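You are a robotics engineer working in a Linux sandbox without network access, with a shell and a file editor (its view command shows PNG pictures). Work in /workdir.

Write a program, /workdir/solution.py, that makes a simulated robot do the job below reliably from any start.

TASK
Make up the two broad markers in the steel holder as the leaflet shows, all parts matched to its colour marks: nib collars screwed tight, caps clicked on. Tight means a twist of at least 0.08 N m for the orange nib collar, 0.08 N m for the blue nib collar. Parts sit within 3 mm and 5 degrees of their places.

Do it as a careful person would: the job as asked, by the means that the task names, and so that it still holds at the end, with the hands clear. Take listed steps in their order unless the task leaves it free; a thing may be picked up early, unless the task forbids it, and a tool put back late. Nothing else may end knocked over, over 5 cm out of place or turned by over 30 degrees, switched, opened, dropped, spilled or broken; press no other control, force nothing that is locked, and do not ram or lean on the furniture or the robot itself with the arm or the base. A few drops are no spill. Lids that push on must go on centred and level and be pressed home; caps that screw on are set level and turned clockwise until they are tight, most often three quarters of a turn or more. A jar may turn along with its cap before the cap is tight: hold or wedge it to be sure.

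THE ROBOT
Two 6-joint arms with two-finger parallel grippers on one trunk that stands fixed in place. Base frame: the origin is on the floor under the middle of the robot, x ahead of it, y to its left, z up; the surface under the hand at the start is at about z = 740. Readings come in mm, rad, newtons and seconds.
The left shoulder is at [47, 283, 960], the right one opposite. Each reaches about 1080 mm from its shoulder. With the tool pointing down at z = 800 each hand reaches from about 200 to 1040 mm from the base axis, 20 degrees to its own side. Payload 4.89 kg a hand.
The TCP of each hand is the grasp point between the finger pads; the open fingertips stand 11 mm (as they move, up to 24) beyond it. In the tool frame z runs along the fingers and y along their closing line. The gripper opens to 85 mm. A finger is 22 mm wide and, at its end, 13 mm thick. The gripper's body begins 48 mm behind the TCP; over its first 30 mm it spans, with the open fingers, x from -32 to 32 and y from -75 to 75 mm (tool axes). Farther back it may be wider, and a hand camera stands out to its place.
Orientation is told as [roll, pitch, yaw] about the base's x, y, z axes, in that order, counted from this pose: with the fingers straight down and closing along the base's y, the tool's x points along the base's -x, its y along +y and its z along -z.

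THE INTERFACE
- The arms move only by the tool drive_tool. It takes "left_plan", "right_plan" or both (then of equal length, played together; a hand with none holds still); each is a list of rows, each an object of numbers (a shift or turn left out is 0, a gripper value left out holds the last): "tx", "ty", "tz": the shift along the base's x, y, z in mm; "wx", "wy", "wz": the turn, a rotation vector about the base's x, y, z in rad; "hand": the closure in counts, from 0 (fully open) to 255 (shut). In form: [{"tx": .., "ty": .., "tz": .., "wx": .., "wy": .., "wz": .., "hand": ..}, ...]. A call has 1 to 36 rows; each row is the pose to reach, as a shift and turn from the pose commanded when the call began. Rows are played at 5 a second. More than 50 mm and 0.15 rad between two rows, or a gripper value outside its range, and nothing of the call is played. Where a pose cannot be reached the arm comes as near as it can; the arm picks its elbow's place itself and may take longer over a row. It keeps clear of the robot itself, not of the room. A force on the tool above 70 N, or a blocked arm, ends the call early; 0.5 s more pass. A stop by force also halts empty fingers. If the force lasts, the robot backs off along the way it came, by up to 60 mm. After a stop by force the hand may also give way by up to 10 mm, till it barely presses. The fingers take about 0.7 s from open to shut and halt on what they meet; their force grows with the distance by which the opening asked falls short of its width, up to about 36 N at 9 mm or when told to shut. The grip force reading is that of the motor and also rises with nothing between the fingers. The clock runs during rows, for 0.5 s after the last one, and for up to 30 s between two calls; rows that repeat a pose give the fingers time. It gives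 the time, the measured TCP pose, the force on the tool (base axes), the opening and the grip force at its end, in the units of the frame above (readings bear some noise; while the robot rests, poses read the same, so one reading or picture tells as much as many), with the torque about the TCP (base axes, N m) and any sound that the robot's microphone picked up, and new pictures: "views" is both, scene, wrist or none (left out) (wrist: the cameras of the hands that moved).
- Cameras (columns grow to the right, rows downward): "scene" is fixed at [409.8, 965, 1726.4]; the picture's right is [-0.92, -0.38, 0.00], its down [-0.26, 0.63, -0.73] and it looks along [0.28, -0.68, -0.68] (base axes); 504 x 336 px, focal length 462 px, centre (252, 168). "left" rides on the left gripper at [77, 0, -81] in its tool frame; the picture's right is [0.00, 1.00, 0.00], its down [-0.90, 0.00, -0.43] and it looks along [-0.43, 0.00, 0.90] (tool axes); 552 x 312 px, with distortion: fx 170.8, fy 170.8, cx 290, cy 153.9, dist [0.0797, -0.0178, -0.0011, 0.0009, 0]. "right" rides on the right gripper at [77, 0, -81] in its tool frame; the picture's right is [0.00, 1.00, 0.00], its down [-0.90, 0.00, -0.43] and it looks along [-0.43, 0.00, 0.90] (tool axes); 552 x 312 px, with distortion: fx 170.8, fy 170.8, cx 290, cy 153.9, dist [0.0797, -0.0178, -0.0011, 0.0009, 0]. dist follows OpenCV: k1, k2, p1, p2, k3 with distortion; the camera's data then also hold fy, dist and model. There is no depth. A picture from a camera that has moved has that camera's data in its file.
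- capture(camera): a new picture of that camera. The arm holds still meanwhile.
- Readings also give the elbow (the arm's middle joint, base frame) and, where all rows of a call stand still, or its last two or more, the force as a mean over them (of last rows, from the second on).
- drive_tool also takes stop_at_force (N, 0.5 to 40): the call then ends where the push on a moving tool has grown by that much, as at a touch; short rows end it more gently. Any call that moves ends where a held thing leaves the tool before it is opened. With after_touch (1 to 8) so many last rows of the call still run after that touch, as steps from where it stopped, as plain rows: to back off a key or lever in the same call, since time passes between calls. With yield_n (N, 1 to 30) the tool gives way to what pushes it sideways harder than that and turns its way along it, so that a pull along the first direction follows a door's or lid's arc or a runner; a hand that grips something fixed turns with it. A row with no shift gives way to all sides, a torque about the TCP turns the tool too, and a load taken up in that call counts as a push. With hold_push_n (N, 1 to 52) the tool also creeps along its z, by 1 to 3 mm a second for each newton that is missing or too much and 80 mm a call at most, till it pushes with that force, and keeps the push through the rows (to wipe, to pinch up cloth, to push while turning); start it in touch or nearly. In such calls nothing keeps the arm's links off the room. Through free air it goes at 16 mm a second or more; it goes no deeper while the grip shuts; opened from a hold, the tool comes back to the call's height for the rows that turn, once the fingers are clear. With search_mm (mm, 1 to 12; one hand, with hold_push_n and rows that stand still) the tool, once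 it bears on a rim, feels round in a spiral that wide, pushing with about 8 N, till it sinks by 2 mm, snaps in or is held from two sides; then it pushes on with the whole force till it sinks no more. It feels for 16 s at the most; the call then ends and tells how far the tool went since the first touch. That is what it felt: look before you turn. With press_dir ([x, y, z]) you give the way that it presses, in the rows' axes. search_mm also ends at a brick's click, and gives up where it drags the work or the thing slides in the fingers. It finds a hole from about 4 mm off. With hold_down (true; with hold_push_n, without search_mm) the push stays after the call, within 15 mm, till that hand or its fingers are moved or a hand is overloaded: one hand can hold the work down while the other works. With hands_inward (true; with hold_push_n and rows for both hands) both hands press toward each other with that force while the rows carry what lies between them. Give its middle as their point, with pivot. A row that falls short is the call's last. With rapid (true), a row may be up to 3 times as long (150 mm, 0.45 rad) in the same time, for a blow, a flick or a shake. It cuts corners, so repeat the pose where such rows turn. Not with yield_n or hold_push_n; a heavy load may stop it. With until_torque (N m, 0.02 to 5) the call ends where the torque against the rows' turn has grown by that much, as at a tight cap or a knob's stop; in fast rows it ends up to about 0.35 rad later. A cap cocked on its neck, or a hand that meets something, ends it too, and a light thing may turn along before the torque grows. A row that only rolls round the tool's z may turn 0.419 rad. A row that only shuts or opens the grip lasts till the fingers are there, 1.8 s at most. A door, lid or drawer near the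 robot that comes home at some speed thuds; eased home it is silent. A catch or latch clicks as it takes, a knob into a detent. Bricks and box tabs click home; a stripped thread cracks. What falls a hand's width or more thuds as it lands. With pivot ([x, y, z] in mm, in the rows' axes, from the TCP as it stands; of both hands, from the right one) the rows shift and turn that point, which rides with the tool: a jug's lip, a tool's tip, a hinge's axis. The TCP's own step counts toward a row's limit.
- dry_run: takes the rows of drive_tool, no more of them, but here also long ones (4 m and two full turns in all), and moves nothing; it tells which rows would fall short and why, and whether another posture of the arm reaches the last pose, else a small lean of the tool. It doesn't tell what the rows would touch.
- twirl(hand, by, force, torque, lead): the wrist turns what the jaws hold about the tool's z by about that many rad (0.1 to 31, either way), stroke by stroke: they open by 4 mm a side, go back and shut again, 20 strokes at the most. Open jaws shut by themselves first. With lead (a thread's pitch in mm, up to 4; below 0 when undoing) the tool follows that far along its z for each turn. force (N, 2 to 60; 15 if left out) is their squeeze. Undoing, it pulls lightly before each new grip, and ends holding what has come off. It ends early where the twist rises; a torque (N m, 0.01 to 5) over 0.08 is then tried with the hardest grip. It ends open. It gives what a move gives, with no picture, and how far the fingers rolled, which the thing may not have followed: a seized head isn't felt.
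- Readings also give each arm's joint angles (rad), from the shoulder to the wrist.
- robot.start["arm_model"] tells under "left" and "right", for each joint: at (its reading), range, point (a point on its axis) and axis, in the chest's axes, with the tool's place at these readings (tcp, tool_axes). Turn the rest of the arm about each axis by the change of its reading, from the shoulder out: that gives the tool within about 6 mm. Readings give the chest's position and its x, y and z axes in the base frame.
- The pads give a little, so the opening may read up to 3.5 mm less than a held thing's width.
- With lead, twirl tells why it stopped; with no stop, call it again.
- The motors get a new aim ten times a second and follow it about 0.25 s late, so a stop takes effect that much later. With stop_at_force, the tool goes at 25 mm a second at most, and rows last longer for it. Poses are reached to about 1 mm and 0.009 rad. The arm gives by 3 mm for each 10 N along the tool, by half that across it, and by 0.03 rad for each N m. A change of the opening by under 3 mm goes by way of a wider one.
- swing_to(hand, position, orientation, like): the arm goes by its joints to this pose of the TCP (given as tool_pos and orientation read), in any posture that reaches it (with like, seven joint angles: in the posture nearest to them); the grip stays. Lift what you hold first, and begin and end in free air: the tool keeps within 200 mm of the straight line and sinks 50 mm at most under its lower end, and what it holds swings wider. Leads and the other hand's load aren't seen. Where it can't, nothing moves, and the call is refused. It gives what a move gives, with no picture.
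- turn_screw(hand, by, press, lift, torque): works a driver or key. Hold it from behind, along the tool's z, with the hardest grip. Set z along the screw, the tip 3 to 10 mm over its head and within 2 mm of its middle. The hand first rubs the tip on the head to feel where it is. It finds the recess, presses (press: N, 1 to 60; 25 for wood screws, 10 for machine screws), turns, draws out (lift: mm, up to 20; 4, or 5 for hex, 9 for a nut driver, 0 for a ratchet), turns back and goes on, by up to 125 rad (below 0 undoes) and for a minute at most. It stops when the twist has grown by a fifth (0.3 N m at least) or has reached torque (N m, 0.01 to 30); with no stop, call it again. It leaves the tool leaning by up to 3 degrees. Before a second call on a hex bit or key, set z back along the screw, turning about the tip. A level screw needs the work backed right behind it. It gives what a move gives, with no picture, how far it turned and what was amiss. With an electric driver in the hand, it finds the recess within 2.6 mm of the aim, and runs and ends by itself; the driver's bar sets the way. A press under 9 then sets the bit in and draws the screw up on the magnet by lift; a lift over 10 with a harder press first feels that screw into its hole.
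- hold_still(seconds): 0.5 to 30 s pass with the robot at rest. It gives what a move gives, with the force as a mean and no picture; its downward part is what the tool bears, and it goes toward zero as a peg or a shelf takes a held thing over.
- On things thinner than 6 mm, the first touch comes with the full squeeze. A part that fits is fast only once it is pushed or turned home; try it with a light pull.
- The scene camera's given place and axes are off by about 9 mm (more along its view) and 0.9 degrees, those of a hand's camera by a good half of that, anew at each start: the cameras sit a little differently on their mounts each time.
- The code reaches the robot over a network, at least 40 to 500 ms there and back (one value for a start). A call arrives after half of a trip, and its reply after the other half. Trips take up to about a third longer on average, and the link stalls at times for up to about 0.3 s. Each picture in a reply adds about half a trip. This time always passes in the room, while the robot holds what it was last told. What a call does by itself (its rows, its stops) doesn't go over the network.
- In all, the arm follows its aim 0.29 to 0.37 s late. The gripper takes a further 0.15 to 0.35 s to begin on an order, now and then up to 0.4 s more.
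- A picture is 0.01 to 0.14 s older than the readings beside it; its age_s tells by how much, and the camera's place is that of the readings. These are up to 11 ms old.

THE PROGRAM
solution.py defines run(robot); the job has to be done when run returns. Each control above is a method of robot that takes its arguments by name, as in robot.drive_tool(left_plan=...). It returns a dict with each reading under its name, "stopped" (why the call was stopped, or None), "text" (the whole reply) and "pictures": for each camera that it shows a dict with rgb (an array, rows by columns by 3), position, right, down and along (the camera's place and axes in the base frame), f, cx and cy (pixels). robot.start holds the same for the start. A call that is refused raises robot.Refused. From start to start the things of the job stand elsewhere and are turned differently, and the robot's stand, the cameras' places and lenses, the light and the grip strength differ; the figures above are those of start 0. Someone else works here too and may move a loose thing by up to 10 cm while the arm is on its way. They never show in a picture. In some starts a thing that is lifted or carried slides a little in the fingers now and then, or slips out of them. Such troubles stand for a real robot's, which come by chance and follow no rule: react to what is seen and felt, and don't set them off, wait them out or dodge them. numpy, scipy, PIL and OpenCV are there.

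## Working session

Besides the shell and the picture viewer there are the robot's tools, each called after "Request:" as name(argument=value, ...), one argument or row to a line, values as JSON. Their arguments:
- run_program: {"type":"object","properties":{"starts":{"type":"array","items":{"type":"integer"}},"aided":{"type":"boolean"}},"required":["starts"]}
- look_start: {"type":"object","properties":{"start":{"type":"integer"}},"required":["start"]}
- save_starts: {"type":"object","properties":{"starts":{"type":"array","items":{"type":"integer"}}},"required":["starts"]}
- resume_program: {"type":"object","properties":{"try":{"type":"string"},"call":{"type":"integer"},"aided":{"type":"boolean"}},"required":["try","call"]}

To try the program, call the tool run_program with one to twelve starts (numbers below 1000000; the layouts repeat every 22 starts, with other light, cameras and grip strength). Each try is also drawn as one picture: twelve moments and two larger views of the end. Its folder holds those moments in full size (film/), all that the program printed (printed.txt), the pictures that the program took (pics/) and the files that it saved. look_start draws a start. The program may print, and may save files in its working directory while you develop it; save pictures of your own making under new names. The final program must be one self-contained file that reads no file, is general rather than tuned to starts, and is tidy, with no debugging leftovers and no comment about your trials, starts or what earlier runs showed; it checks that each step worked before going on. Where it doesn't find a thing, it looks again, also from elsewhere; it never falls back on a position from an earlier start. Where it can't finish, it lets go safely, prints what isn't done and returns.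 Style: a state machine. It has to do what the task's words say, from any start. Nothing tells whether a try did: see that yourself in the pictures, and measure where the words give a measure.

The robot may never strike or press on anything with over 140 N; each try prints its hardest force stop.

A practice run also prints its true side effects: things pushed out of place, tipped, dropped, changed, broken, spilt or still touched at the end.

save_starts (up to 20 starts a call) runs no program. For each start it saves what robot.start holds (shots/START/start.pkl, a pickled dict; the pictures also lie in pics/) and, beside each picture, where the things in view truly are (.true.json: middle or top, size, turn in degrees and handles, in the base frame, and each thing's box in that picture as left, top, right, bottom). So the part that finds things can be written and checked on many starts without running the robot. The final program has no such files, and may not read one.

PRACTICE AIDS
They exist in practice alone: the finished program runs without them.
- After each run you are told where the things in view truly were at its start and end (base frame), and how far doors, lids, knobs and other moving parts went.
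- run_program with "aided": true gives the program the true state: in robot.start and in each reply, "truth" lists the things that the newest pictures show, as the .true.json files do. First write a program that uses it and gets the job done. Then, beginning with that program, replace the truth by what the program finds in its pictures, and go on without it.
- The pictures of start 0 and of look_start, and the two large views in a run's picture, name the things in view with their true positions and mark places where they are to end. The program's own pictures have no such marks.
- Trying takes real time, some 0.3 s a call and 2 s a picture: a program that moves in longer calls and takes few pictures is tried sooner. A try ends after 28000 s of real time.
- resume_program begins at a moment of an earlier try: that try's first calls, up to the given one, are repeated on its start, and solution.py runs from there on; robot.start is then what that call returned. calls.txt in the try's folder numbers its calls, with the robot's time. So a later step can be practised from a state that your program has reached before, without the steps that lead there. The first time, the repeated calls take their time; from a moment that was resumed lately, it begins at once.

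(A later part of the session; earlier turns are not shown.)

```bash
cd /workdir; ls; wc -l src/*; cat build.sh; cat src/a_head.py src/b_shapes.py
```

```text
base.py
build.sh
cal1.py
data
devlib.py
e1.py
e2.py
e3.py
e4.py
e5.py
e6.py
e7.py
kin.py
lib.py
lib0.py
pics
runs
sheet.py
shots
show_truth.py
solution.py
src
start0
t1.py
t2.py
t3.py
t4.py
t5.py
t6.py
t7.py
tmp
   95 src/a_head.py
  189 src/b_shapes.py
  240 src/c_view.py
   79 src/d_fit.py
  198 src/e_scene.py
  211 src/f_arm.py
  165 src/g_plan.py
    1 src/y_dev.py
 1178 total
#!/bin/bash
cd /workdir; cat src/[a-y]_*.py > lib.py
"""Make up two broad markers in the steel holder: barrels, cartridges, nib collars, caps.

The hand cameras calibrate themselves on the holder and find the parts by fitting their shapes.
A state machine then takes the parts one by one in the leaflet's order. Lengths are in mm and
angles in rad. Poses are 4x4 matrices; a part's frame has its origin at the foot and z along its axis.
"""
import functools
import itertools
from dataclasses import dataclass

import cv2
import numpy as np
from scipy.optimize import least_squares
from scipy.spatial import ConvexHull
from scipy.spatial.transform import Rotation

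SIDES = {"left": 1, "right": -1}
COLOURS = ("orange", "blue")
KINDS = ("barrel", "cartridge", "collar", "cap")
X, Y, Z = np.eye(3)
TOOL_DOWN = np.diag([-1.0, 1.0, -1.0])
TABLE_GUESS = 740.0


class Trouble(Exception):
    """A step did not work; the state machine decides how to go on."""


# ---------------------------------------------------------------- geometry

def unit(v):
    return v / np.linalg.norm(v, axis=-1, keepdims=True)


def turn(vector):
    return cv2.Rodrigues(np.asarray(vector, float))[0]


def turn_vector(rotation):
    return Rotation.from_matrix(rotation).as_rotvec()


def frame(rotation=np.eye(3), origin=(0, 0, 0)):
    pose = np.eye(4)
    pose[:3, :3], pose[:3, 3] = rotation, origin
    return pose


def inverse(pose):
    return frame(pose[:3, :3].T, -pose[:3, :3].T @ pose[:3, 3])


def carry(pose, points):
    return np.asarray(points, float) @ pose[:3, :3].T + pose[:3, 3]


def shifted(pose, shift):
    return frame(pose[:3, :3], pose[:3, 3] + shift)


def turned(pose, vector, pivot):
    rotation = turn(vector)
    return frame(rotation, pivot - rotation @ pivot) @ pose


def angle_between(a, b):
    return np.arctan2(np.linalg.norm(np.cross(a, b)), np.dot(a, b))


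def turn_onto(a, b):
    """The shortest turn that takes direction a to direction b, as a rotation vector."""
    axis = np.cross(a, b)
    return axis / max(np.linalg.norm(axis), 1e-9) * angle_between(a, b)


def circle(radius, corners=24):
    angles = np.arange(corners) * 2 * np.pi / corners
    return radius * np.c_[np.cos(angles), np.sin(angles)]


def rectangle(half_x, half_y, corner=0.0):
    """Corners of a rectangle, counter-clockwise, optionally cut off."""
    quarter = [(half_x, half_y - corner), (half_x - corner, half_y)] if corner else [(half_x, half_y)]
    quarter = np.array(quarter, float)
    half = np.vstack([quarter, quarter[::-1] * (-1, 1)])
    return np.vstack([half, -half])


def prism(outline, low, high, top_outline=None):
    top_outline = outline if top_outline is None else top_outline
    return np.vstack([np.c_[outline, np.full(len(outline), low)], np.c_[top_outline, np.full(len(outline), high)]])


def box_corners(low, high):
    return np.array(list(itertools.product(*zip(low, high))), float)


# ---------------------------------------------------------------- shapes

HOLDER_TOP_HALF = (30.05, 72.9)
SOCKET_SPACING, SOCKET_HALF = 80.1, 16.77
MARK_X, MARK_HALF = -23.52, (4.14, 15.96)
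BOARD_LEVEL, TABLE_LEVEL = -36.0, -44.0
BLOCK_X, BLOCK_LEVEL, SLOT_Y, SLOT_LEVEL = 115.0, -10.0, 32.0, -34.0
LEAFLET_HALF, LEAFLET_HEIGHT, LEAFLET_LEAN = (97.0, 212.0), 267.0, np.radians(30)
LEAFLET_PRINT = {"orange": [(-90, 69), (51, 116), (51, 100), (58, 40), (117, 129), (69, 204)],
                 "blue": [(-164, 69), (0, 109), (0, 93), (6, 33), (157, 128), (35, 199)]}
OUTLINE_INSET = 0.4  # the colour seems to end this far inside a part's surface
MOUNT_SPREAD = np.array([4.0, 4.0, 7.0, 0.007, 0.007, 0.007])


def fingertip(gap):
    """How far the fingertips stand beyond the TCP at an opening."""
    return np.sqrt(57.5 ** 2 - (gap / 2 - 5.7) ** 2) - 33.0


def finger_boxes(gap):
    """Boxes in the tool's frame that cover the fingers, their links and the palm."""
    tip, inner = fingertip(gap), gap / 2
    one_side = [((-11, inner, tip - 20), (11, inner + 9, tip)),
                ((-11, inner, tip - 38), (11, inner + 15, tip - 20)),
                ((-19, inner + 2, tip - 58), (19, inner + 32, tip - 38)),
                ((-20, 9, -85), (20, 63 + gap / 10, tip - 58))]
    mirrored = [((low[0], -high[1], low[2]), (high[0], -low[1], high[2])) for low, high in one_side]
    return one_side + mirrored + [((-32, -40, -90), (32, 40, -60))]


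BODY_BOXES = [((-32, -40, -80), (32, 40, -48)), ((-66, -42, -150), (42, 42, -80)), ((42, -24, -125), (100, 24, -66))]


def hand_spheres(opening, closed):
    """Centres and radii of spheres that cover the hand while it closes from one opening to another."""
    tip, inner = fingertip(closed), opening / 2
    finger = [((-11, inner, tip - 38), (11, inner + 13, tip), 6, 0), ((-14, inner + 7, tip - 58), (14, inner + 28, tip - 42), 10, 4),
              ((-16, 40, -85), (16, 58 + opening / 7, tip - 62), 14, 5)]
    boxes = finger + [((low[0], -high[1], low[2]), (high[0], -low[1], high[2]), *rest) for low, high, *rest in finger]
    spheres = []
    for low, high, spacing, radius in boxes + [(np.add(low, 4), np.add(high, -4), 19, 8) for low, high in BODY_BOXES]:
        grid = np.array(list(itertools.product(*(np.linspace(a, b, 2 + int((b - a) / spacing)) for a, b in zip(low, high)))))
        shell = grid[(np.isclose(grid, low) | np.isclose(grid, high)).any(1)]
        spheres.append(np.c_[shell, np.full(len(shell), radius)])
    return np.vstack(spheres)


class Shape:
    """One kind of part: convex pieces stacked from the foot up, in the part's colour or white."""

    def __init__(self, pieces, width, seat, entry, hold, labels=(), square=False, leans=(0, 90)):
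        self.pieces, self.labels, self.width, self.square = pieces, labels, width, square
        self.seat, self.entry, self.hold, self.leans = seat, entry, hold, np.radians(leans)
        self.corners = np.vstack([corners for corners, _ in pieces])
        self.height = self.corners[:, 2].max()
        self.middle = np.array([0, 0, self.height / 2])
        self.sample_surface(6.5 if width > 20 else 4.5)

    def sample_surface(self, spacing):
        """Spreads points over the outside, with normals, colours and weights that favour small pieces."""
        planes = [ConvexHull(corners).equations for corners, _ in self.pieces]

        def depths(points):
            return [np.c_[points, np.ones(len(points))] @ piece.T for piece in planes]

        across = np.arange(-3, 4) * spacing
        grid = np.array(list(itertools.product(across, across, np.arange(-0.3 * spacing, self.height + spacing, spacing))))
        found = []
        for (_, coloured), piece, depth in zip(self.pieces, planes, depths(grid)):
            near = np.abs(depth.max(1)) <= spacing / 2 + 1e-6
            normals = piece[depth[near].argmax(1), :3]
            points = grid[near] - depth[near].max(1)[:, None] * normals
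            outside = np.all([depth.max(1) > 0 for depth in depths(points + 0.5 * normals)], 0)
            weight = 1 / outside.sum() ** 0.7 if coloured else 0.5 / outside.sum() ** 0.7
            found.append(np.c_[points, normals, np.full((len(points), 2), (coloured, weight))][outside])
        found = np.vstack(found)
        self.points, self.normals, self.coloured = found[:, :3], found[:, 3:6], found[:, 6] > 0
        self.weights = found[:, 7] / found[:, 7].sum()
        for label in self.labels:
            self.coloured &= ~np.all((self.points > label.min(0) - 0.5) & (self.points < label.max(0) + 0.5), 1)

    def exposure(self, directions):
        """How much each surface point counts when seen from each of the directions."""
        above = self.points[:, 2] - self.pieces[0][0][-1, 2]
        slopes = directions[:, None, :2] / np.maximum(-directions[:, None, 2:], 1e-3)
        hidden = (above > 0) & (np.linalg.norm(self.points[:, :2] + slopes * above[:, None], axis=2) < self.width / 2)
        return np.maximum(directions @ self.normals.T, 0) * self.weights * ~hidden


def barrel_shape():
    label = np.array([(15.6, -10.1, 32.7), (15.6, 10.1, 32.7), (15.6, 10.1, 75.2), (15.6, -10.1, 75.2)])
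    pieces = [(prism(rectangle(15.6, 15.6, 2), OUTLINE_INSET, 80.3), True), (prism(circle(9.7), 80.3, 90), False)]
    labels = [label @ turn(Z * quarter * np.pi / 2).T for quarter in range(4)]
    return Shape(pieces, 32, seat=-28, entry=28, hold=(34, 80), labels=labels, square=True)


def collar_shape():
    pieces = [(prism(circle(14.2), OUTLINE_INSET, 24.6, circle(14.7)), True), (prism(circle(10.9), 24.6, 41.3, circle(10.3)), False),
              (prism(rectangle(2.8, 7.3), 41.3, 54), True)]
    return Shape(pieces, 30, seat=52, entry=20, hold=(0, 24), leans=(0, 90, 111))


# seat: height of the foot over the holder's top when in place; entry: how far it sinks from the first
# possible touch; hold: the stretch of the axis that the pads may bear on; leans: how it can come to rest
SHAPES = {"barrel": barrel_shape(),
          "cartridge": Shape([(prism(circle(6.3), OUTLINE_INSET, 95.5), True)], 13, seat=-24, entry=86, hold=(30, 96)),
          "collar": collar_shape(),
          "cap": Shape([(prism(circle(14.7), OUTLINE_INSET, 37), True)], 30, seat=76.4, entry=30, hold=(0, 37))}


@dataclass(eq=False)
class Solid:
    """Something to keep clear of, taken as an upright prism with a rounded rectangular footprint."""
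    centre: np.ndarray
    yaw: float
    half: tuple
    top: float
    rounding: float = 0.0

    def aside(self, points):
        """Horizontal distance of points from the footprint, negative inside."""
        x, y = points[..., 0] - self.centre[0], points[..., 1] - self.centre[1]
        cos, sin = np.cos(self.yaw), np.sin(self.yaw)
        u = np.abs(cos * x + sin * y) - (self.half[0] - self.rounding)
        v = np.abs(cos * y - sin * x) - (self.half[1] - self.rounding)
        return np.hypot(np.maximum(u, 0), np.maximum(v, 0)) + np.minimum(np.maximum(u, v), 0) - self.rounding

    def distance(self, points):
        aside, above = self.aside(points), points[..., 2] - self.top
        return np.hypot(np.maximum(aside, 0), np.maximum(above, 0)) + np.minimum(np.maximum(aside, above), 0)

    def cover(self, points, margin):
        """The height at which points would keep a margin from the solid."""
        return np.where(self.aside(points) < margin, self.top + margin, 0)


class Leaflet(Solid):
    """The leaflet on its stand; its face leans back from the near side of the footprint."""

    def face_height(self, points):
        ahead = (points[..., :2] - self.centre[:2]) @ (np.cos(self.yaw), np.sin(self.yaw)) + self.half[0]
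        return self.centre[2] + ahead / np.tan(LEAFLET_LEAN)

    def distance(self, points):
        return np.maximum(super().distance(points), (points[..., 2] - self.face_height(points)) * np.sin(LEAFLET_LEAN))

    def cover(self, points, margin):
        return np.minimum(super().cover(points, margin), self.face_height(points) + margin / np.sin(LEAFLET_LEAN))


@dataclass(eq=False)
class Part:
    colour: str
    kind: str
    pose: np.ndarray = None
    seated: bool = False
    last_place: np.ndarray = None
    first_view: int = 0

    def __str__(self):
        return f"{self.colour} {self.kind}"

    @property
    def shape(self):
        return SHAPES[self.kind]

    @property
    def middle(self):
        return carry(self.pose, self.shape.middle)

    @property
    def axis(self):
        return self.pose[:3, 2]

    @property
    def standing(self):
        return abs(self.axis[2]) > 0.99

    def solid(self):
        corners = carry(self.pose, self.shape.corners)
        lead = self.pose[:3, 0] if self.standing else self.axis
        yaw = np.arctan2(lead[1], lead[0])
        flat = corners @ turn(Z * yaw)
        low, high = flat.min(0), flat.max(0)
        half = (high - low)[:2] / 2
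        rounding = half.min() if self.standing and not self.shape.square else 1.0
        return Solid(turn(Z * yaw) @ (low + high) / 2, yaw, half, high[2], rounding)
```

```bash
cd /workdir; cat src/c_view.py src/d_fit.py
```

```text
# ---------------------------------------------------------------- pictures

COLOUR_AXES = {"orange": (1.0, -1.5, 0.5), "blue": (-0.6, -0.3, 0.9)}
COLOUR_RAMPS = {"orange": (0.14, 0.27), "blue": (0.12, 0.30)}


class Camera:
    """What is learnt about one hand camera: its white balance and how it sits on its mount."""

    def __init__(self):
        self.gains = None
        self.error = np.zeros(6)

    def balance(self, rgb):
        image = rgb.astype(np.float32)
        if self.gains is None:
            pixels = image.reshape(-1, 3) + 1
            ratios = pixels / pixels[:, 1:2]
            grey = (np.abs(np.log(ratios)).max(1) < 0.23) & (pixels.min(1) > 70) & (pixels.max(1) < 240)
            self.gains = 1 / np.median(ratios[grey], 0) if grey.sum() > 500 else np.ones(3)
        return image * self.gains.astype(np.float32)


def camera_pose(picture):
    u, _, vt = np.linalg.svd(np.c_[picture["right"], picture["down"], picture["along"]])
    return frame(u @ vt, picture["position"])


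class View:
    """One picture of a hand camera with its colour maps and the part of it that the hand leaves free."""

    def __init__(self, picture, camera, tool, gap):
        self.camera, self.picture, self.tool = camera, picture, tool
        self.given = camera_pose(picture)
        self.image = camera.balance(picture["rgb"])
        self.height, self.width = self.image.shape[:2]
        self.lit = np.clip((self.image.max(2) - 40) / 30, 0, 1)
        self.strength, self.mask = {}, {}
        for colour in COLOURS:
            low, high = COLOUR_RAMPS[colour]
            self.strength[colour] = self.image @ np.float32(COLOUR_AXES[colour])
            self.mask[colour] = np.clip((self.strength[colour] / (self.image.max(2) + 12) - low) / (high - low), 0, 1)
        self.update_pose()
        self.free = np.ones((self.height, self.width), np.float32)
        for low, high in finger_boxes(gap):
            self.paint(self.free, carry(tool, box_corners(low, high)), 0)

    def update_pose(self):
        self.pose = self.given @ frame(turn(self.camera.error[3:]), self.camera.error[:3])
        self.eye = self.pose[:3, 3]

    def flatten(self, points):
        """Points on the ideal image plane; those behind the camera land far outside the picture."""
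        local = (points - self.eye) @ self.pose[:3, :3]
        return np.clip(local[..., :2] / np.maximum(local[..., 2:], 1.0), -2.2, 2.2)

    def project(self, points):
        flat = self.flatten(points)
        x, y = flat[..., 0], flat[..., 1]
        k1, k2, p1, p2, k3 = self.picture.get("dist", np.zeros(5))
        r2 = np.minimum(x * x + y * y, 3.6)
        radial = 1 + r2 * (k1 + r2 * (k2 + r2 * k3))
        flat[..., 0], flat[..., 1] = (x * radial + 2 * p1 * x * y + p2 * (r2 + 2 * x * x),
                                      y * radial + 2 * p2 * x * y + p1 * (r2 + 2 * y * y))
        picture = self.picture
        return flat * (picture["f"], picture.get("fy", picture["f"])) + (picture["cx"], picture["cy"])

    def scale(self, point):
        """Pixels per mm at a point."""
        return self.picture["f"] / max((point - self.eye) @ self.pose[:3, 2], 1.0)

    def sees(self, points):
        return sample(self.free, self.project(points)) > 0.9

    def paint(self, canvas, points, value):
        fill_hull(canvas, self.project(points), value)


def fill_hull(canvas, pixels, value):
    cv2.fillConvexPoly(canvas, cv2.convexHull(np.rint(pixels * 16).astype(np.int32)), value, cv2.LINE_8, 4)


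def sample(image, pixels, method=cv2.INTER_LINEAR):
    """Image values at any array of pixel positions; zero outside the picture."""
    flat = pixels.reshape(-1, 2).astype(np.float32)
    padded = np.resize(flat, (max(1, -(-len(flat) // 256)), 256, 2))
    values = cv2.remap(image, padded, None, method, borderMode=cv2.BORDER_CONSTANT)
    return values.ravel()[:len(flat)].reshape(pixels.shape[:-1])


def find_drops(image, pixels, normals, reach):
    """Offset and size of the steepest drop of the image along each normal."""
    steps = np.arange(-reach - 1, reach + 1.01, 0.25)
    profile = sample(image, pixels[:, None] + steps[:, None] * normals[:, None], cv2.INTER_CUBIC)
    drop, places = profile[:, :-6] - profile[:, 6:], steps[3:-3]
    peak = np.where((drop[:, 1:-1] >= drop[:, :-2]) & (drop[:, 1:-1] > drop[:, 2:]), drop[:, 1:-1], 0)
    best = (peak * (1 - 0.4 * (places[1:-1] / reach) ** 2)).argmax(1)
    rows = np.arange(len(best))
    before, middle, after = (drop[rows, best + k] for k in range(3))
    fraction = np.clip(0.5 * (before - after) / np.minimum(before - 2 * middle + after, -1e-6), -1, 1)
    return places[best + 1] + 0.25 * fraction, peak[rows, best]


def image_normals(view, points, tangents):
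    """Pixels of the points, and the unit normals to the right of their tangents in the picture."""
    pixels = view.project(points)
    along = unit(view.project(points + 0.1 * tangents) - pixels + 1e-9)
    return pixels, np.c_[-along[:, 1], along[:, 0]]


# ---------------------------------------------------------------- the holder

def rim_samples(centre, half, count, outward):
    """Points round a rectangle on the holder's top, with tangents that keep the steel on their left."""
    corners = rectangle(*half)[::-outward] + centre
    following = np.roll(corners, -1, 0)
    share = np.linspace(0.15, 0.85, count)[:, None, None]
    points = (corners + share * (following - corners)).reshape(-1, 2)
    tangents = np.tile(unit(following - corners), (count, 1))
    return np.c_[points, np.zeros(len(points))], -np.c_[tangents, np.zeros(len(points))]


class Holder:
    """The steel holder. Its frame lies in the middle of its top, x pointing away from the colour marks."""

    def __init__(self, place, orange_side):
        self.place = np.array(place, float)
        self.socket_y = {"orange": SOCKET_SPACING / 2 * orange_side, "blue": -SOCKET_SPACING / 2 * orange_side}
        rims = [(rim_samples((0, 0), HOLDER_TOP_HALF, 12, 1), 2)]
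        for colour, y in self.socket_y.items():
            rims.append((rim_samples((0, y), (SOCKET_HALF, SOCKET_HALF), 6, -1), 2))
            rims.append((rim_samples((MARK_X, y), MARK_HALF, 6, -1), 0 if colour == "blue" else 2))
        self.points = np.vstack([rim[0] for rim, _ in rims])
        self.tangents = np.vstack([rim[1] for rim, _ in rims])
        self.channels = np.concatenate([np.full(len(rim[0]), channel) for rim, channel in rims])

    @property
    def pose(self):
        return frame(turn(Z * self.place[3]), self.place[:3])

    def seat(self, colour, kind):
        """The pose in which a part belongs."""
        return self.pose @ frame(origin=(0, self.socket_y[colour], SHAPES[kind].seat))

    def best_shift(self, view, reach):
        """The shift in the picture that lays the holder's edges best onto the edges seen."""
        pose = self.pose
        pixels, normals = image_normals(view, carry(pose, self.points), self.tangents @ pose[:3, :3].T)
        shifts = np.array(list(itertools.product(range(-reach, reach + 1), repeat=2)), float)
        total = np.zeros(len(shifts))
        for channel in (0, 2):
            chosen = self.channels == channel
            image, places = np.ascontiguousarray(view.image[..., channel]), pixels[chosen] + shifts[:, None]
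            drop = sample(image, places - 1.2 * normals[chosen]) - sample(image, places + 1.2 * normals[chosen])
            total += (np.clip(drop, -10, 40) * sample(view.free, places + 1.2 * normals[chosen])).sum(1)
        return shifts[total.argmax()], total.max() / len(pixels) / 40

    def match(self, view, reach, shift=0.0):
        """Pairs the holder's edge points with edges in the picture."""
        pose = self.pose
        pixels, normals = image_normals(view, carry(pose, self.points), self.tangents @ pose[:3, :3].T)
        pixels += shift
        offsets, drops = np.zeros((2, len(pixels)))
        for channel in (0, 2):
            chosen = self.channels == channel
            image = np.ascontiguousarray(view.image[..., channel])
            offsets[chosen], drops[chosen] = find_drops(image, pixels[chosen], normals[chosen], reach)
        good = (drops > 15) & (sample(view.free, pixels + (reach + 1) * normals) > 0.9)
        return self.points[good], (pixels + offsets[:, None] * normals)[good], normals[good]

    def adjust(self, views, cameras=(), reaches=(3, 2, 1.5), shifts=None, spread=(20, 20, 6, 0.3)):
        """Fits the holder's place, and the mounts of the given cameras, to the views.

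        Returns the share of the edge points that fit in each view."""
        guess = self.place.copy()

        def residuals(values):
            self.place = values[:4]
            for camera, error in zip(cameras, values[4:].reshape(-1, 6)):
                camera.error = error
            pose, errors = self.pose, []
            for view, (points, found, normals) in zip(views, matches):
                view.update_pose()
                errors.append(((view.project(carry(pose, points)) - found) * normals).sum(1))
            return errors

        def weighted(values):
            errors = np.concatenate(residuals(values)) / tolerance
            mounts = values[4:].reshape(-1, 6) / MOUNT_SPREAD
            robust = np.sign(errors) * np.sqrt(np.log1p(errors ** 2))
            return np.r_[0.4 * robust, (values[:4] - guess) / spread, mounts.ravel()]

        for step, reach in enumerate(reaches):
            offsets = shifts if shifts is not None and step == 0 else [0.0] * len(views)
            matches = [self.match(view, reach, shift) for view, shift in zip(views, offsets)]
            tolerance = max(0.3, reach ** 2 / 10)
            start = np.concatenate([self.place] + [camera.error for camera in cameras])
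            fitted = residuals(least_squares(weighted, start, x_scale="jac", max_nfev=25).x)
        return np.array([(np.abs(errors) < 0.7).sum() / len(self.points) for errors in fitted])


def spot_holder(views):
    """Looks for the pair of colour marks beside two sockets; returns the holder or None."""
    height = TABLE_GUESS - TABLE_LEVEL
    grid = np.stack(np.meshgrid(np.arange(400.0, 1100, 2), np.arange(-600.0, 600, 2), [height]), -1)[:, :, 0]
    guesses = []
    for view in views:
        pixels, spots = view.project(grid), []
        for colour in COLOURS:
            plan = (sample(view.mask[colour], pixels) > 0.5).astype(np.uint8)
            _, _, stats, centres = cv2.connectedComponentsWithStats(plan)
            spots.append([grid[0, 0, :2] + 2 * c for c, s in zip(centres, stats) if 20 < s[cv2.CC_STAT_AREA] < 300])
        for orange, blue in itertools.product(*spots):
            if abs(np.linalg.norm(orange - blue) - SOCKET_SPACING) < 10:
                for side in (1, -1):
                    across = unit(orange - blue) * side
                    ahead = np.array([across[1], -across[0]])
                    holder = Holder([*((orange + blue) / 2 - MARK_X * ahead), height, np.arctan2(*ahead[::-1])], side)
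                    guesses.append((holder, view, *holder.best_shift(view, 5)))
    best, best_share = None, 0.45
    for holder, view, shift, _ in sorted(guesses, key=lambda guess: -guess[3])[:6]:
        share = holder.adjust([view], shifts=[shift], spread=(20, 20, 15, 0.3))[0]
        if share > best_share:
            best, best_share = holder, share
    return best


def calibrate(holder, views):
    """Fits the cameras' mounts and the holder's place together; returns the share of fitting edges per view."""
    cameras = list({id(view.camera): view.camera for view in views}.values())
    for _ in range(2):
        found = [holder.best_shift(view, 10) for view in views]
        usable = [k for k, (_, score) in enumerate(found) if score > 0.3]
        if usable:
            holder.adjust([views[k] for k in usable], cameras, (4, 3, 2), [found[k][0] for k in usable])
        for view in views:
            view.update_pose()
    return holder.adjust(views, cameras, (2, 1.5))


# ---------------------------------------------------------------- fitting parts to pictures

def in_sight(view, points, solids):
    """Which of the points no solid hides from the camera."""
    rays = points[:, None] + unit(view.eye - points)[:, None] * np.arange(2.0, 170, 7)[:, None]
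    clear = np.ones(len(points), bool)
    for solid in solids:
        if solid.aside(points[0]) < 260:
            clear &= (solid.distance(rays) > 0).all(1)
    return clear


def colour_edges(view, shape, pose):
    """Points on the borders of the shape's coloured areas as the camera would see them.

    Gives the points in the shape's frame, their pixels, and normals that lead out of the colour."""
    eye = carry(inverse(pose), view.eye)
    patches = []
    for corners, coloured in sorted(shape.pieces, key=lambda piece: -max(piece[0][0, 2] - eye[2], eye[2] - piece[0][-1, 2])):
        patches.append((corners, coloured))
        if coloured:
            patches += [(label, False) for label in shape.labels if (eye - label[0])[:2] @ label.mean(0)[:2] > 0]
    canvas = np.zeros((view.height, view.width), np.uint8)
    found = []
    for number, (corners, _) in enumerate(patches, 1):
        pixels = view.project(carry(pose, corners))
        fill_hull(canvas, pixels, number)
        ring = cv2.convexHull(np.float32(view.flatten(carry(pose, corners))), clockwise=True, returnPoints=False).ravel()
        ring = np.r_[ring, ring[0]]
        lengths = np.r_[0, np.cumsum(np.linalg.norm(np.diff(pixels[ring], axis=0), axis=1) + 1e-6)]
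        stations = np.arange(0.7, lengths[-1], max(2.0, lengths[-1] / 90))
        segment = np.searchsorted(lengths, stations) - 1
        start, run = corners[ring[segment]], corners[ring[segment + 1]] - corners[ring[segment]]
        share = (stations - lengths[segment]) / np.diff(lengths)[segment]
        found.append(np.c_[start + share[:, None] * run, run, np.full(len(run), number)])
    points, runs, numbers = np.split(np.vstack(found), (3, 6), 1)
    pixels, normals = image_normals(view, carry(pose, points), unit(runs + 1e-9) @ pose[:3, :3].T)
    inside, outside = (sample(canvas, pixels + side * normals, cv2.INTER_NEAREST) for side in (-1.5, 1.5))
    coloured = np.array([False] + [coloured for _, coloured in patches])
    real = (inside == numbers[:, 0]) & (outside < inside) & (coloured[inside] != coloured[outside])
    return points[real], pixels[real], (normals * np.where(coloured[inside], 1, -1)[:, None])[real]


def fit_part(part, views, spread, solids=(), axes=np.eye(3), reaches=(3, 2, 1.5), held=False):
    """Moves the part's pose onto the colour edges in the views.

    spread says how freely it may shift along and turn about the given axes.
    Returns the share of its visible edge points that fit, and how many were visible."""
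    moves = np.kron(np.eye(2), axes) * spread
    total, share, expected = np.zeros(6), 0.0, 0
    for reach in reaches:
        slopes, errors, expected = [np.zeros((0, 6))], [np.zeros(0)], 0
        for view in views:
            points, pixels, normals = colour_edges(view, part.shape, part.pose)
            points = carry(part.pose, points)
            area = np.ones_like(view.free) if held else view.free
            visible = (sample(area, pixels + 2 * normals) > 0.9) & (sample(area, pixels - 2 * normals) > 0.9)
            if not visible.any():
                continue
            visible &= in_sight(view, points, solids)
            expected += visible.sum()
            offsets, drops = find_drops(view.strength[part.colour], pixels, normals, reach)
            inner = pixels + (offsets[:, None] - 1.5) * normals
            good = visible & (drops > 7) & (sample(view.mask[part.colour], inner) > sample(view.lit, inner) - 0.7)
            points, pixels, normals = points[good], pixels[good], normals[good]
            motion = moves[:3].T[:, None] + np.cross(moves[3:].T[:, None], points - part.middle)
            slopes.append(((view.project(points + 0.01 * motion) - pixels) * normals).sum(2).T * 100)
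            errors.append(offsets[good])
        slopes, errors, step = np.vstack(slopes), np.concatenate(errors), np.zeros(6)
        for tolerance in (reach, reach / 2, reach / 3, reach / 3):
            weights = 1 / (1 + ((errors - slopes @ step) / tolerance) ** 2)
            step = np.linalg.solve(slopes.T * weights @ slopes + np.eye(6), slopes.T * weights @ errors - total)
        total += step
        move = moves @ step
        part.pose = shifted(turned(part.pose, move[3:], part.middle), move[:3])
        share = (np.abs(errors - slopes @ step) < 0.9).sum() / max(expected, 1)
    return share, expected
```

```bash
cd /workdir; cat src/e_scene.py src/y_dev.py
```

```text
# ---------------------------------------------------------------- the workplace

def spin_about_z(points, yaws):
    """The points turned about z by each of the yaws: an array of yaws by points by 3."""
    cos, sin = np.cos(yaws)[:, None], np.sin(yaws)[:, None]
    x, y, z = points.T
    return np.stack([cos * x - sin * y, sin * x + cos * y, z + 0 * cos], -1)


class Scene:
    """What is known about the things on the table."""

    def __init__(self, holder):
        self.holder, self.leaflet = holder, None
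        self.parts = [Part(colour, kind) for kind in KINDS for colour in COLOURS]
        self.random = np.random.default_rng(1)

    def part(self, colour, kind):
        return next(part for part in self.parts if (part.colour, part.kind) == (colour, kind))

    def missing(self):
        return [part for part in self.parts if part.pose is None]

    def fixtures(self):
        boxes = [(0, (3000, 3000), TABLE_LEVEL), (40, (130, 230), BOARD_LEVEL), (0, (39, 82), BOARD_LEVEL + 9),
                 (0, (31, 74), 0), (BLOCK_X, (17, 60), BLOCK_LEVEL)]
        place, pose = self.holder.place, self.holder.pose
        return [Solid(carry(pose, (x, 0, 0)), place[3], half, place[2] + top) for x, half, top in boxes]

    def solids(self, without=()):
        parts = [part.solid() for part in self.parts if part.pose is not None and part not in without]
        return self.fixtures() + parts + ([self.leaflet] if self.leaflet else [])

    def level(self, points):
        """The height of what a thing at these places would rest on."""
        return np.max([np.where(solid.aside(points) < 0, solid.top, 0) for solid in self.fixtures()], 0)

    def slots(self):
        return [self.holder.pose @ frame(origin=(BLOCK_X, y, SLOT_LEVEL)) for y in (SLOT_Y, -SLOT_Y)]

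    def seat(self, part):
        """Where the part belongs: in its socket, or on the axis of the barrel that stands there."""
        seat, barrel = self.holder.seat(part.colour, part.kind), self.part(part.colour, "barrel")
        if barrel.seated:
            seat[:2, 3] = barrel.pose[:2, 3]
        return seat

    def release_pose(self, part):
        """Where the fingers can let go; a cartridge slides the last bit into its barrel by itself."""
        return shifted(self.seat(part), Z * 16 * (part.kind == "cartridge"))

    def round_seat(self, part):
        """The solids round a part's seat, with what is built there cut off where the part will cover it."""
        stack = [other for other in self.parts if other.colour == part.colour and other.seated and other is not part]
        solids = self.solids(stack + [part])
        if stack:
            solids.append(stack[0].solid())
            if part.kind != "cartridge":
                solids[-1].top = self.seat(part)[2, 3]
        return solids

    def find_leaflet(self, views):
        """Searches behind the board for the place where the leaflet's coloured drawings match."""
        best = np.array([*carry(self.holder.pose, (330, 0, 0))[:2], self.holder.place[3]])
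        table, lean = self.holder.place[2] + TABLE_LEVEL, LEAFLET_LEAN
        for steps, counts in (((10, 10, 0.07), (15, 28, 8)), ((3, 3, 0.02), (4, 4, 4))):
            places = best + steps * np.array(list(itertools.product(*(range(-n, n + 1) for n in counts))))
            score = 0.0
            for colour, spots in LEAFLET_PRINT.items():
                spots = np.array([(up * np.sin(lean), across, table + up * np.cos(lean)) for across, up in spots])
                points = spin_about_z(spots, places[:, 2]) + (places * (1, 1, 0))[:, None]
                hits, seen = 0.0, 0.5
                for view in views:
                    pixels = view.project(points)
                    hits = hits + sample(cv2.blur(view.mask[colour], (3, 3)) * view.free, pixels)
                    seen = seen + sample(view.free, pixels)
                score = score + (hits / seen).mean(1) / len(COLOURS)
            best = places[score.argmax()]
        if score.max() > 0.4:
            centre = np.array([*best[:2], table]) + turn(Z * best[2]) @ X * LEAFLET_HALF[0]
            self.leaflet = Leaflet(centre, best[2], LEAFLET_HALF, table + LEAFLET_HEIGHT)
        return score.max()

    def evidence(self, view, part):
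        """Two maps: where the part's colour is seen and unexplained, and where the picture can tell."""
        telling = view.free * np.maximum(view.lit, view.mask[part.colour])
        for other in self.parts:
            if other is not part and other.pose is not None:
                for corners, _ in other.shape.pieces:
                    view.paint(telling, carry(other.pose, corners), 0)
        for colour in COLOURS:
            if colour != part.colour:
                telling *= 1 - view.mask[colour]
        return view.mask[part.colour] * telling, telling

    def seeds(self, part, views, maps):
        """Places where the views agree that something of the part's colour rests."""
        grid = np.stack(np.meshgrid(np.arange(-230.0, 380, 5), np.arange(-620.0, 620, 5), [0.0]), -1)[:, :, 0]
        grid = carry(self.holder.pose, grid)
        grid[..., 2] = self.level(grid) + part.shape.width / 2
        hits, seen = 0.0, 1.0
        for view, (coloured, telling) in zip(views, maps):
            pixels = view.project(grid)
            hits, seen = hits + sample(coloured, pixels), seen + sample(telling, pixels)
        votes = cv2.GaussianBlur(hits / seen, (0, 0), part.shape.width / 25)
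        if self.leaflet:
            votes[self.leaflet.distance(grid) < 0] = 0
        peaks = (votes > max(0.2, 0.4 * votes.max())) & (votes >= cv2.dilate(votes, np.ones((9, 9))))
        return grid[peaks][np.argsort(-votes[peaks])[:4]]

    def climb(self, part, seed, lean, views, maps):
        """Resting poses near a seed that agree best with the colour maps, each with its agreement."""
        shape, tries = part.shape, 12
        rest = frame(turn(Y * lean)) @ frame(origin=-13 * Z)
        rest = shifted(rest, -Z * carry(rest, shape.corners)[:, 2].min())
        best = np.array([(*seed[:2], yaw) for yaw in np.arange(8 if lean else 3) * np.pi / 4])
        for size in (1.0, 0.8, 0.6, 0.4, 0.25, 0.15):
            steps = self.random.normal(size=(len(best), tries, 3)) * size * (7, 7, 0.3)
            steps[:, 0] = 0
            places = (best[:, None] + steps).reshape(-1, 3)
            origins = np.c_[places[:, :2], self.level(places)]
            points = spin_about_z(carry(rest, shape.points), places[:, 2]) + origins[:, None]
            axes = spin_about_z(rest[:3, :3].T, places[:, 2])
            gain, area = 0.0, 0.04
            for view, (coloured, telling) in zip(views, maps):
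                facing = shape.exposure((axes * unit(view.eye - origins)[:, None]).sum(2))
                pixels = view.project(points)
                hits, seen = sample(coloured, pixels), sample(telling, pixels)
                gain = gain + (facing * np.where(shape.coloured, 2 * hits - seen, -0.7 * hits)).sum(1)
                area = area + (facing * shape.coloured * (0.75 * seen + 0.25)).sum(1)
            winners = np.arange(len(best)) * tries + gain.reshape(-1, tries).argmax(1)
            best = places[winners]
        winners = winners[np.argsort(-gain[winners])[:3 if lean else 1]]
        return [(gain[k] / area[k], frame(turn(Z * places[k, 2]), origins[k]) @ rest) for k in winners]

    def find_part(self, part, views):
        """Searches the whole table for a part; sets its pose if one place fits well."""
        part.pose = None
        solids = self.solids()
        maps = [self.evidence(view, part) for view in views]
        guesses = [(1.0, slot) for slot in self.slots()] if part.kind == "cartridge" else []
        best, best_share = None, 0.55
        for searching in (False, True):
            for seed in self.seeds(part, views, maps) if searching else ():
                useful = [k for k, view in enumerate(views) if view.sees(seed) and in_sight(view, seed[None], solids)[0]]
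                useful = sorted(useful, key=lambda k: np.linalg.norm(views[k].eye - seed))[:8]
                for lean in part.shape.leans if useful else ():
                    guesses += self.climb(part, seed, lean, [views[k] for k in useful], [maps[k] for k in useful])
            for agreement, pose in sorted(guesses, key=lambda guess: -guess[0])[:7]:
                trial = Part(part.colour, part.kind, pose)
                share = self.refine(trial, views, solids) if agreement > 0.1 else 0.0
                TRACE and print('   ', part, '%.2f %.2f' % (agreement, share), trial.middle, trial.axis)
                if share > best_share:
                    best, best_share = trial.pose, share
            if best is not None:
                break
            guesses = []
        part.pose = best

    def hollowness(self, cap, views):
        """How dark each end of a cap is against its lit side: foot and top, or None where it isn't seen."""
        shape, solids, ends = cap.shape, self.solids([cap]), []
        side = carry(cap.pose, prism(circle(13), 12, 25))
        for height, outward in ((0, -cap.axis), (shape.height, cap.axis)):
            face, ratios = carry(cap.pose, prism(circle(3, 6), height, height, circle(7, 6))), []
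            for view in views:
                facing = unit(view.eye - face[0]) @ outward
                if facing * view.scale(face[0]) > 0.25 and facing > 0.4 and view.sees(face).all() and in_sight(view, face, solids).all():
                    brightness = view.image.max(2)
                    ratios.append(np.median(sample(brightness, view.project(face)))
                                  / max(np.percentile(sample(brightness * view.mask[cap.colour], view.project(side)), 90), 1))
            ends.append(np.median(ratios) if ratios else None)
        return ends

    def rested(self, part):
        """The resting pose on a level surface that is nearest to the part's pose."""
        shape, axis = part.shape, part.axis
        lean = min([*shape.leans, np.pi], key=lambda lean: abs(lean - angle_between(axis, Z)))
        rotation = turn(Z * np.arctan2(axis[1], axis[0])) @ turn(Y * lean)
        if not (shape.square and 0 < lean < np.pi):
            rotation = rotation @ turn(Z * np.arctan2(*(part.pose[:3, 0] @ rotation)[1::-1]))
        pose = frame(rotation, part.middle - rotation @ shape.middle)
        corners = carry(pose, shape.corners if lean == np.pi else shape.pieces[0][0])
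        drops = self.level(corners) + OUTLINE_INSET - corners[:, 2].min()
        return shifted(pose, Z * drops[np.abs(drops).argmin()])

    def refine(self, part, views, solids):
        """Fits a loose part, resting level if that fits as well; returns the share of its edges that fit."""
        views = sorted([view for view in views if view.sees(carry(part.pose, part.shape.corners)).mean() > 0.3],
                       key=lambda view: np.linalg.norm(view.eye - part.middle))[:8]
        share, count = fit_part(part, views, (6, 6, 2, 0.1, 0.1, 0.3), solids, reaches=(4, 3, 2, 1.5))
        level = Part(part.colour, part.kind, self.rested(part))
        level_share, _ = fit_part(level, views, (4, 4, 0.1, 0, 0, 0.2), solids)
        if level_share > share - 0.08:
            part.pose, share = level.pose, level_share
        return share * count / (count + 8)
TRACE=0
```

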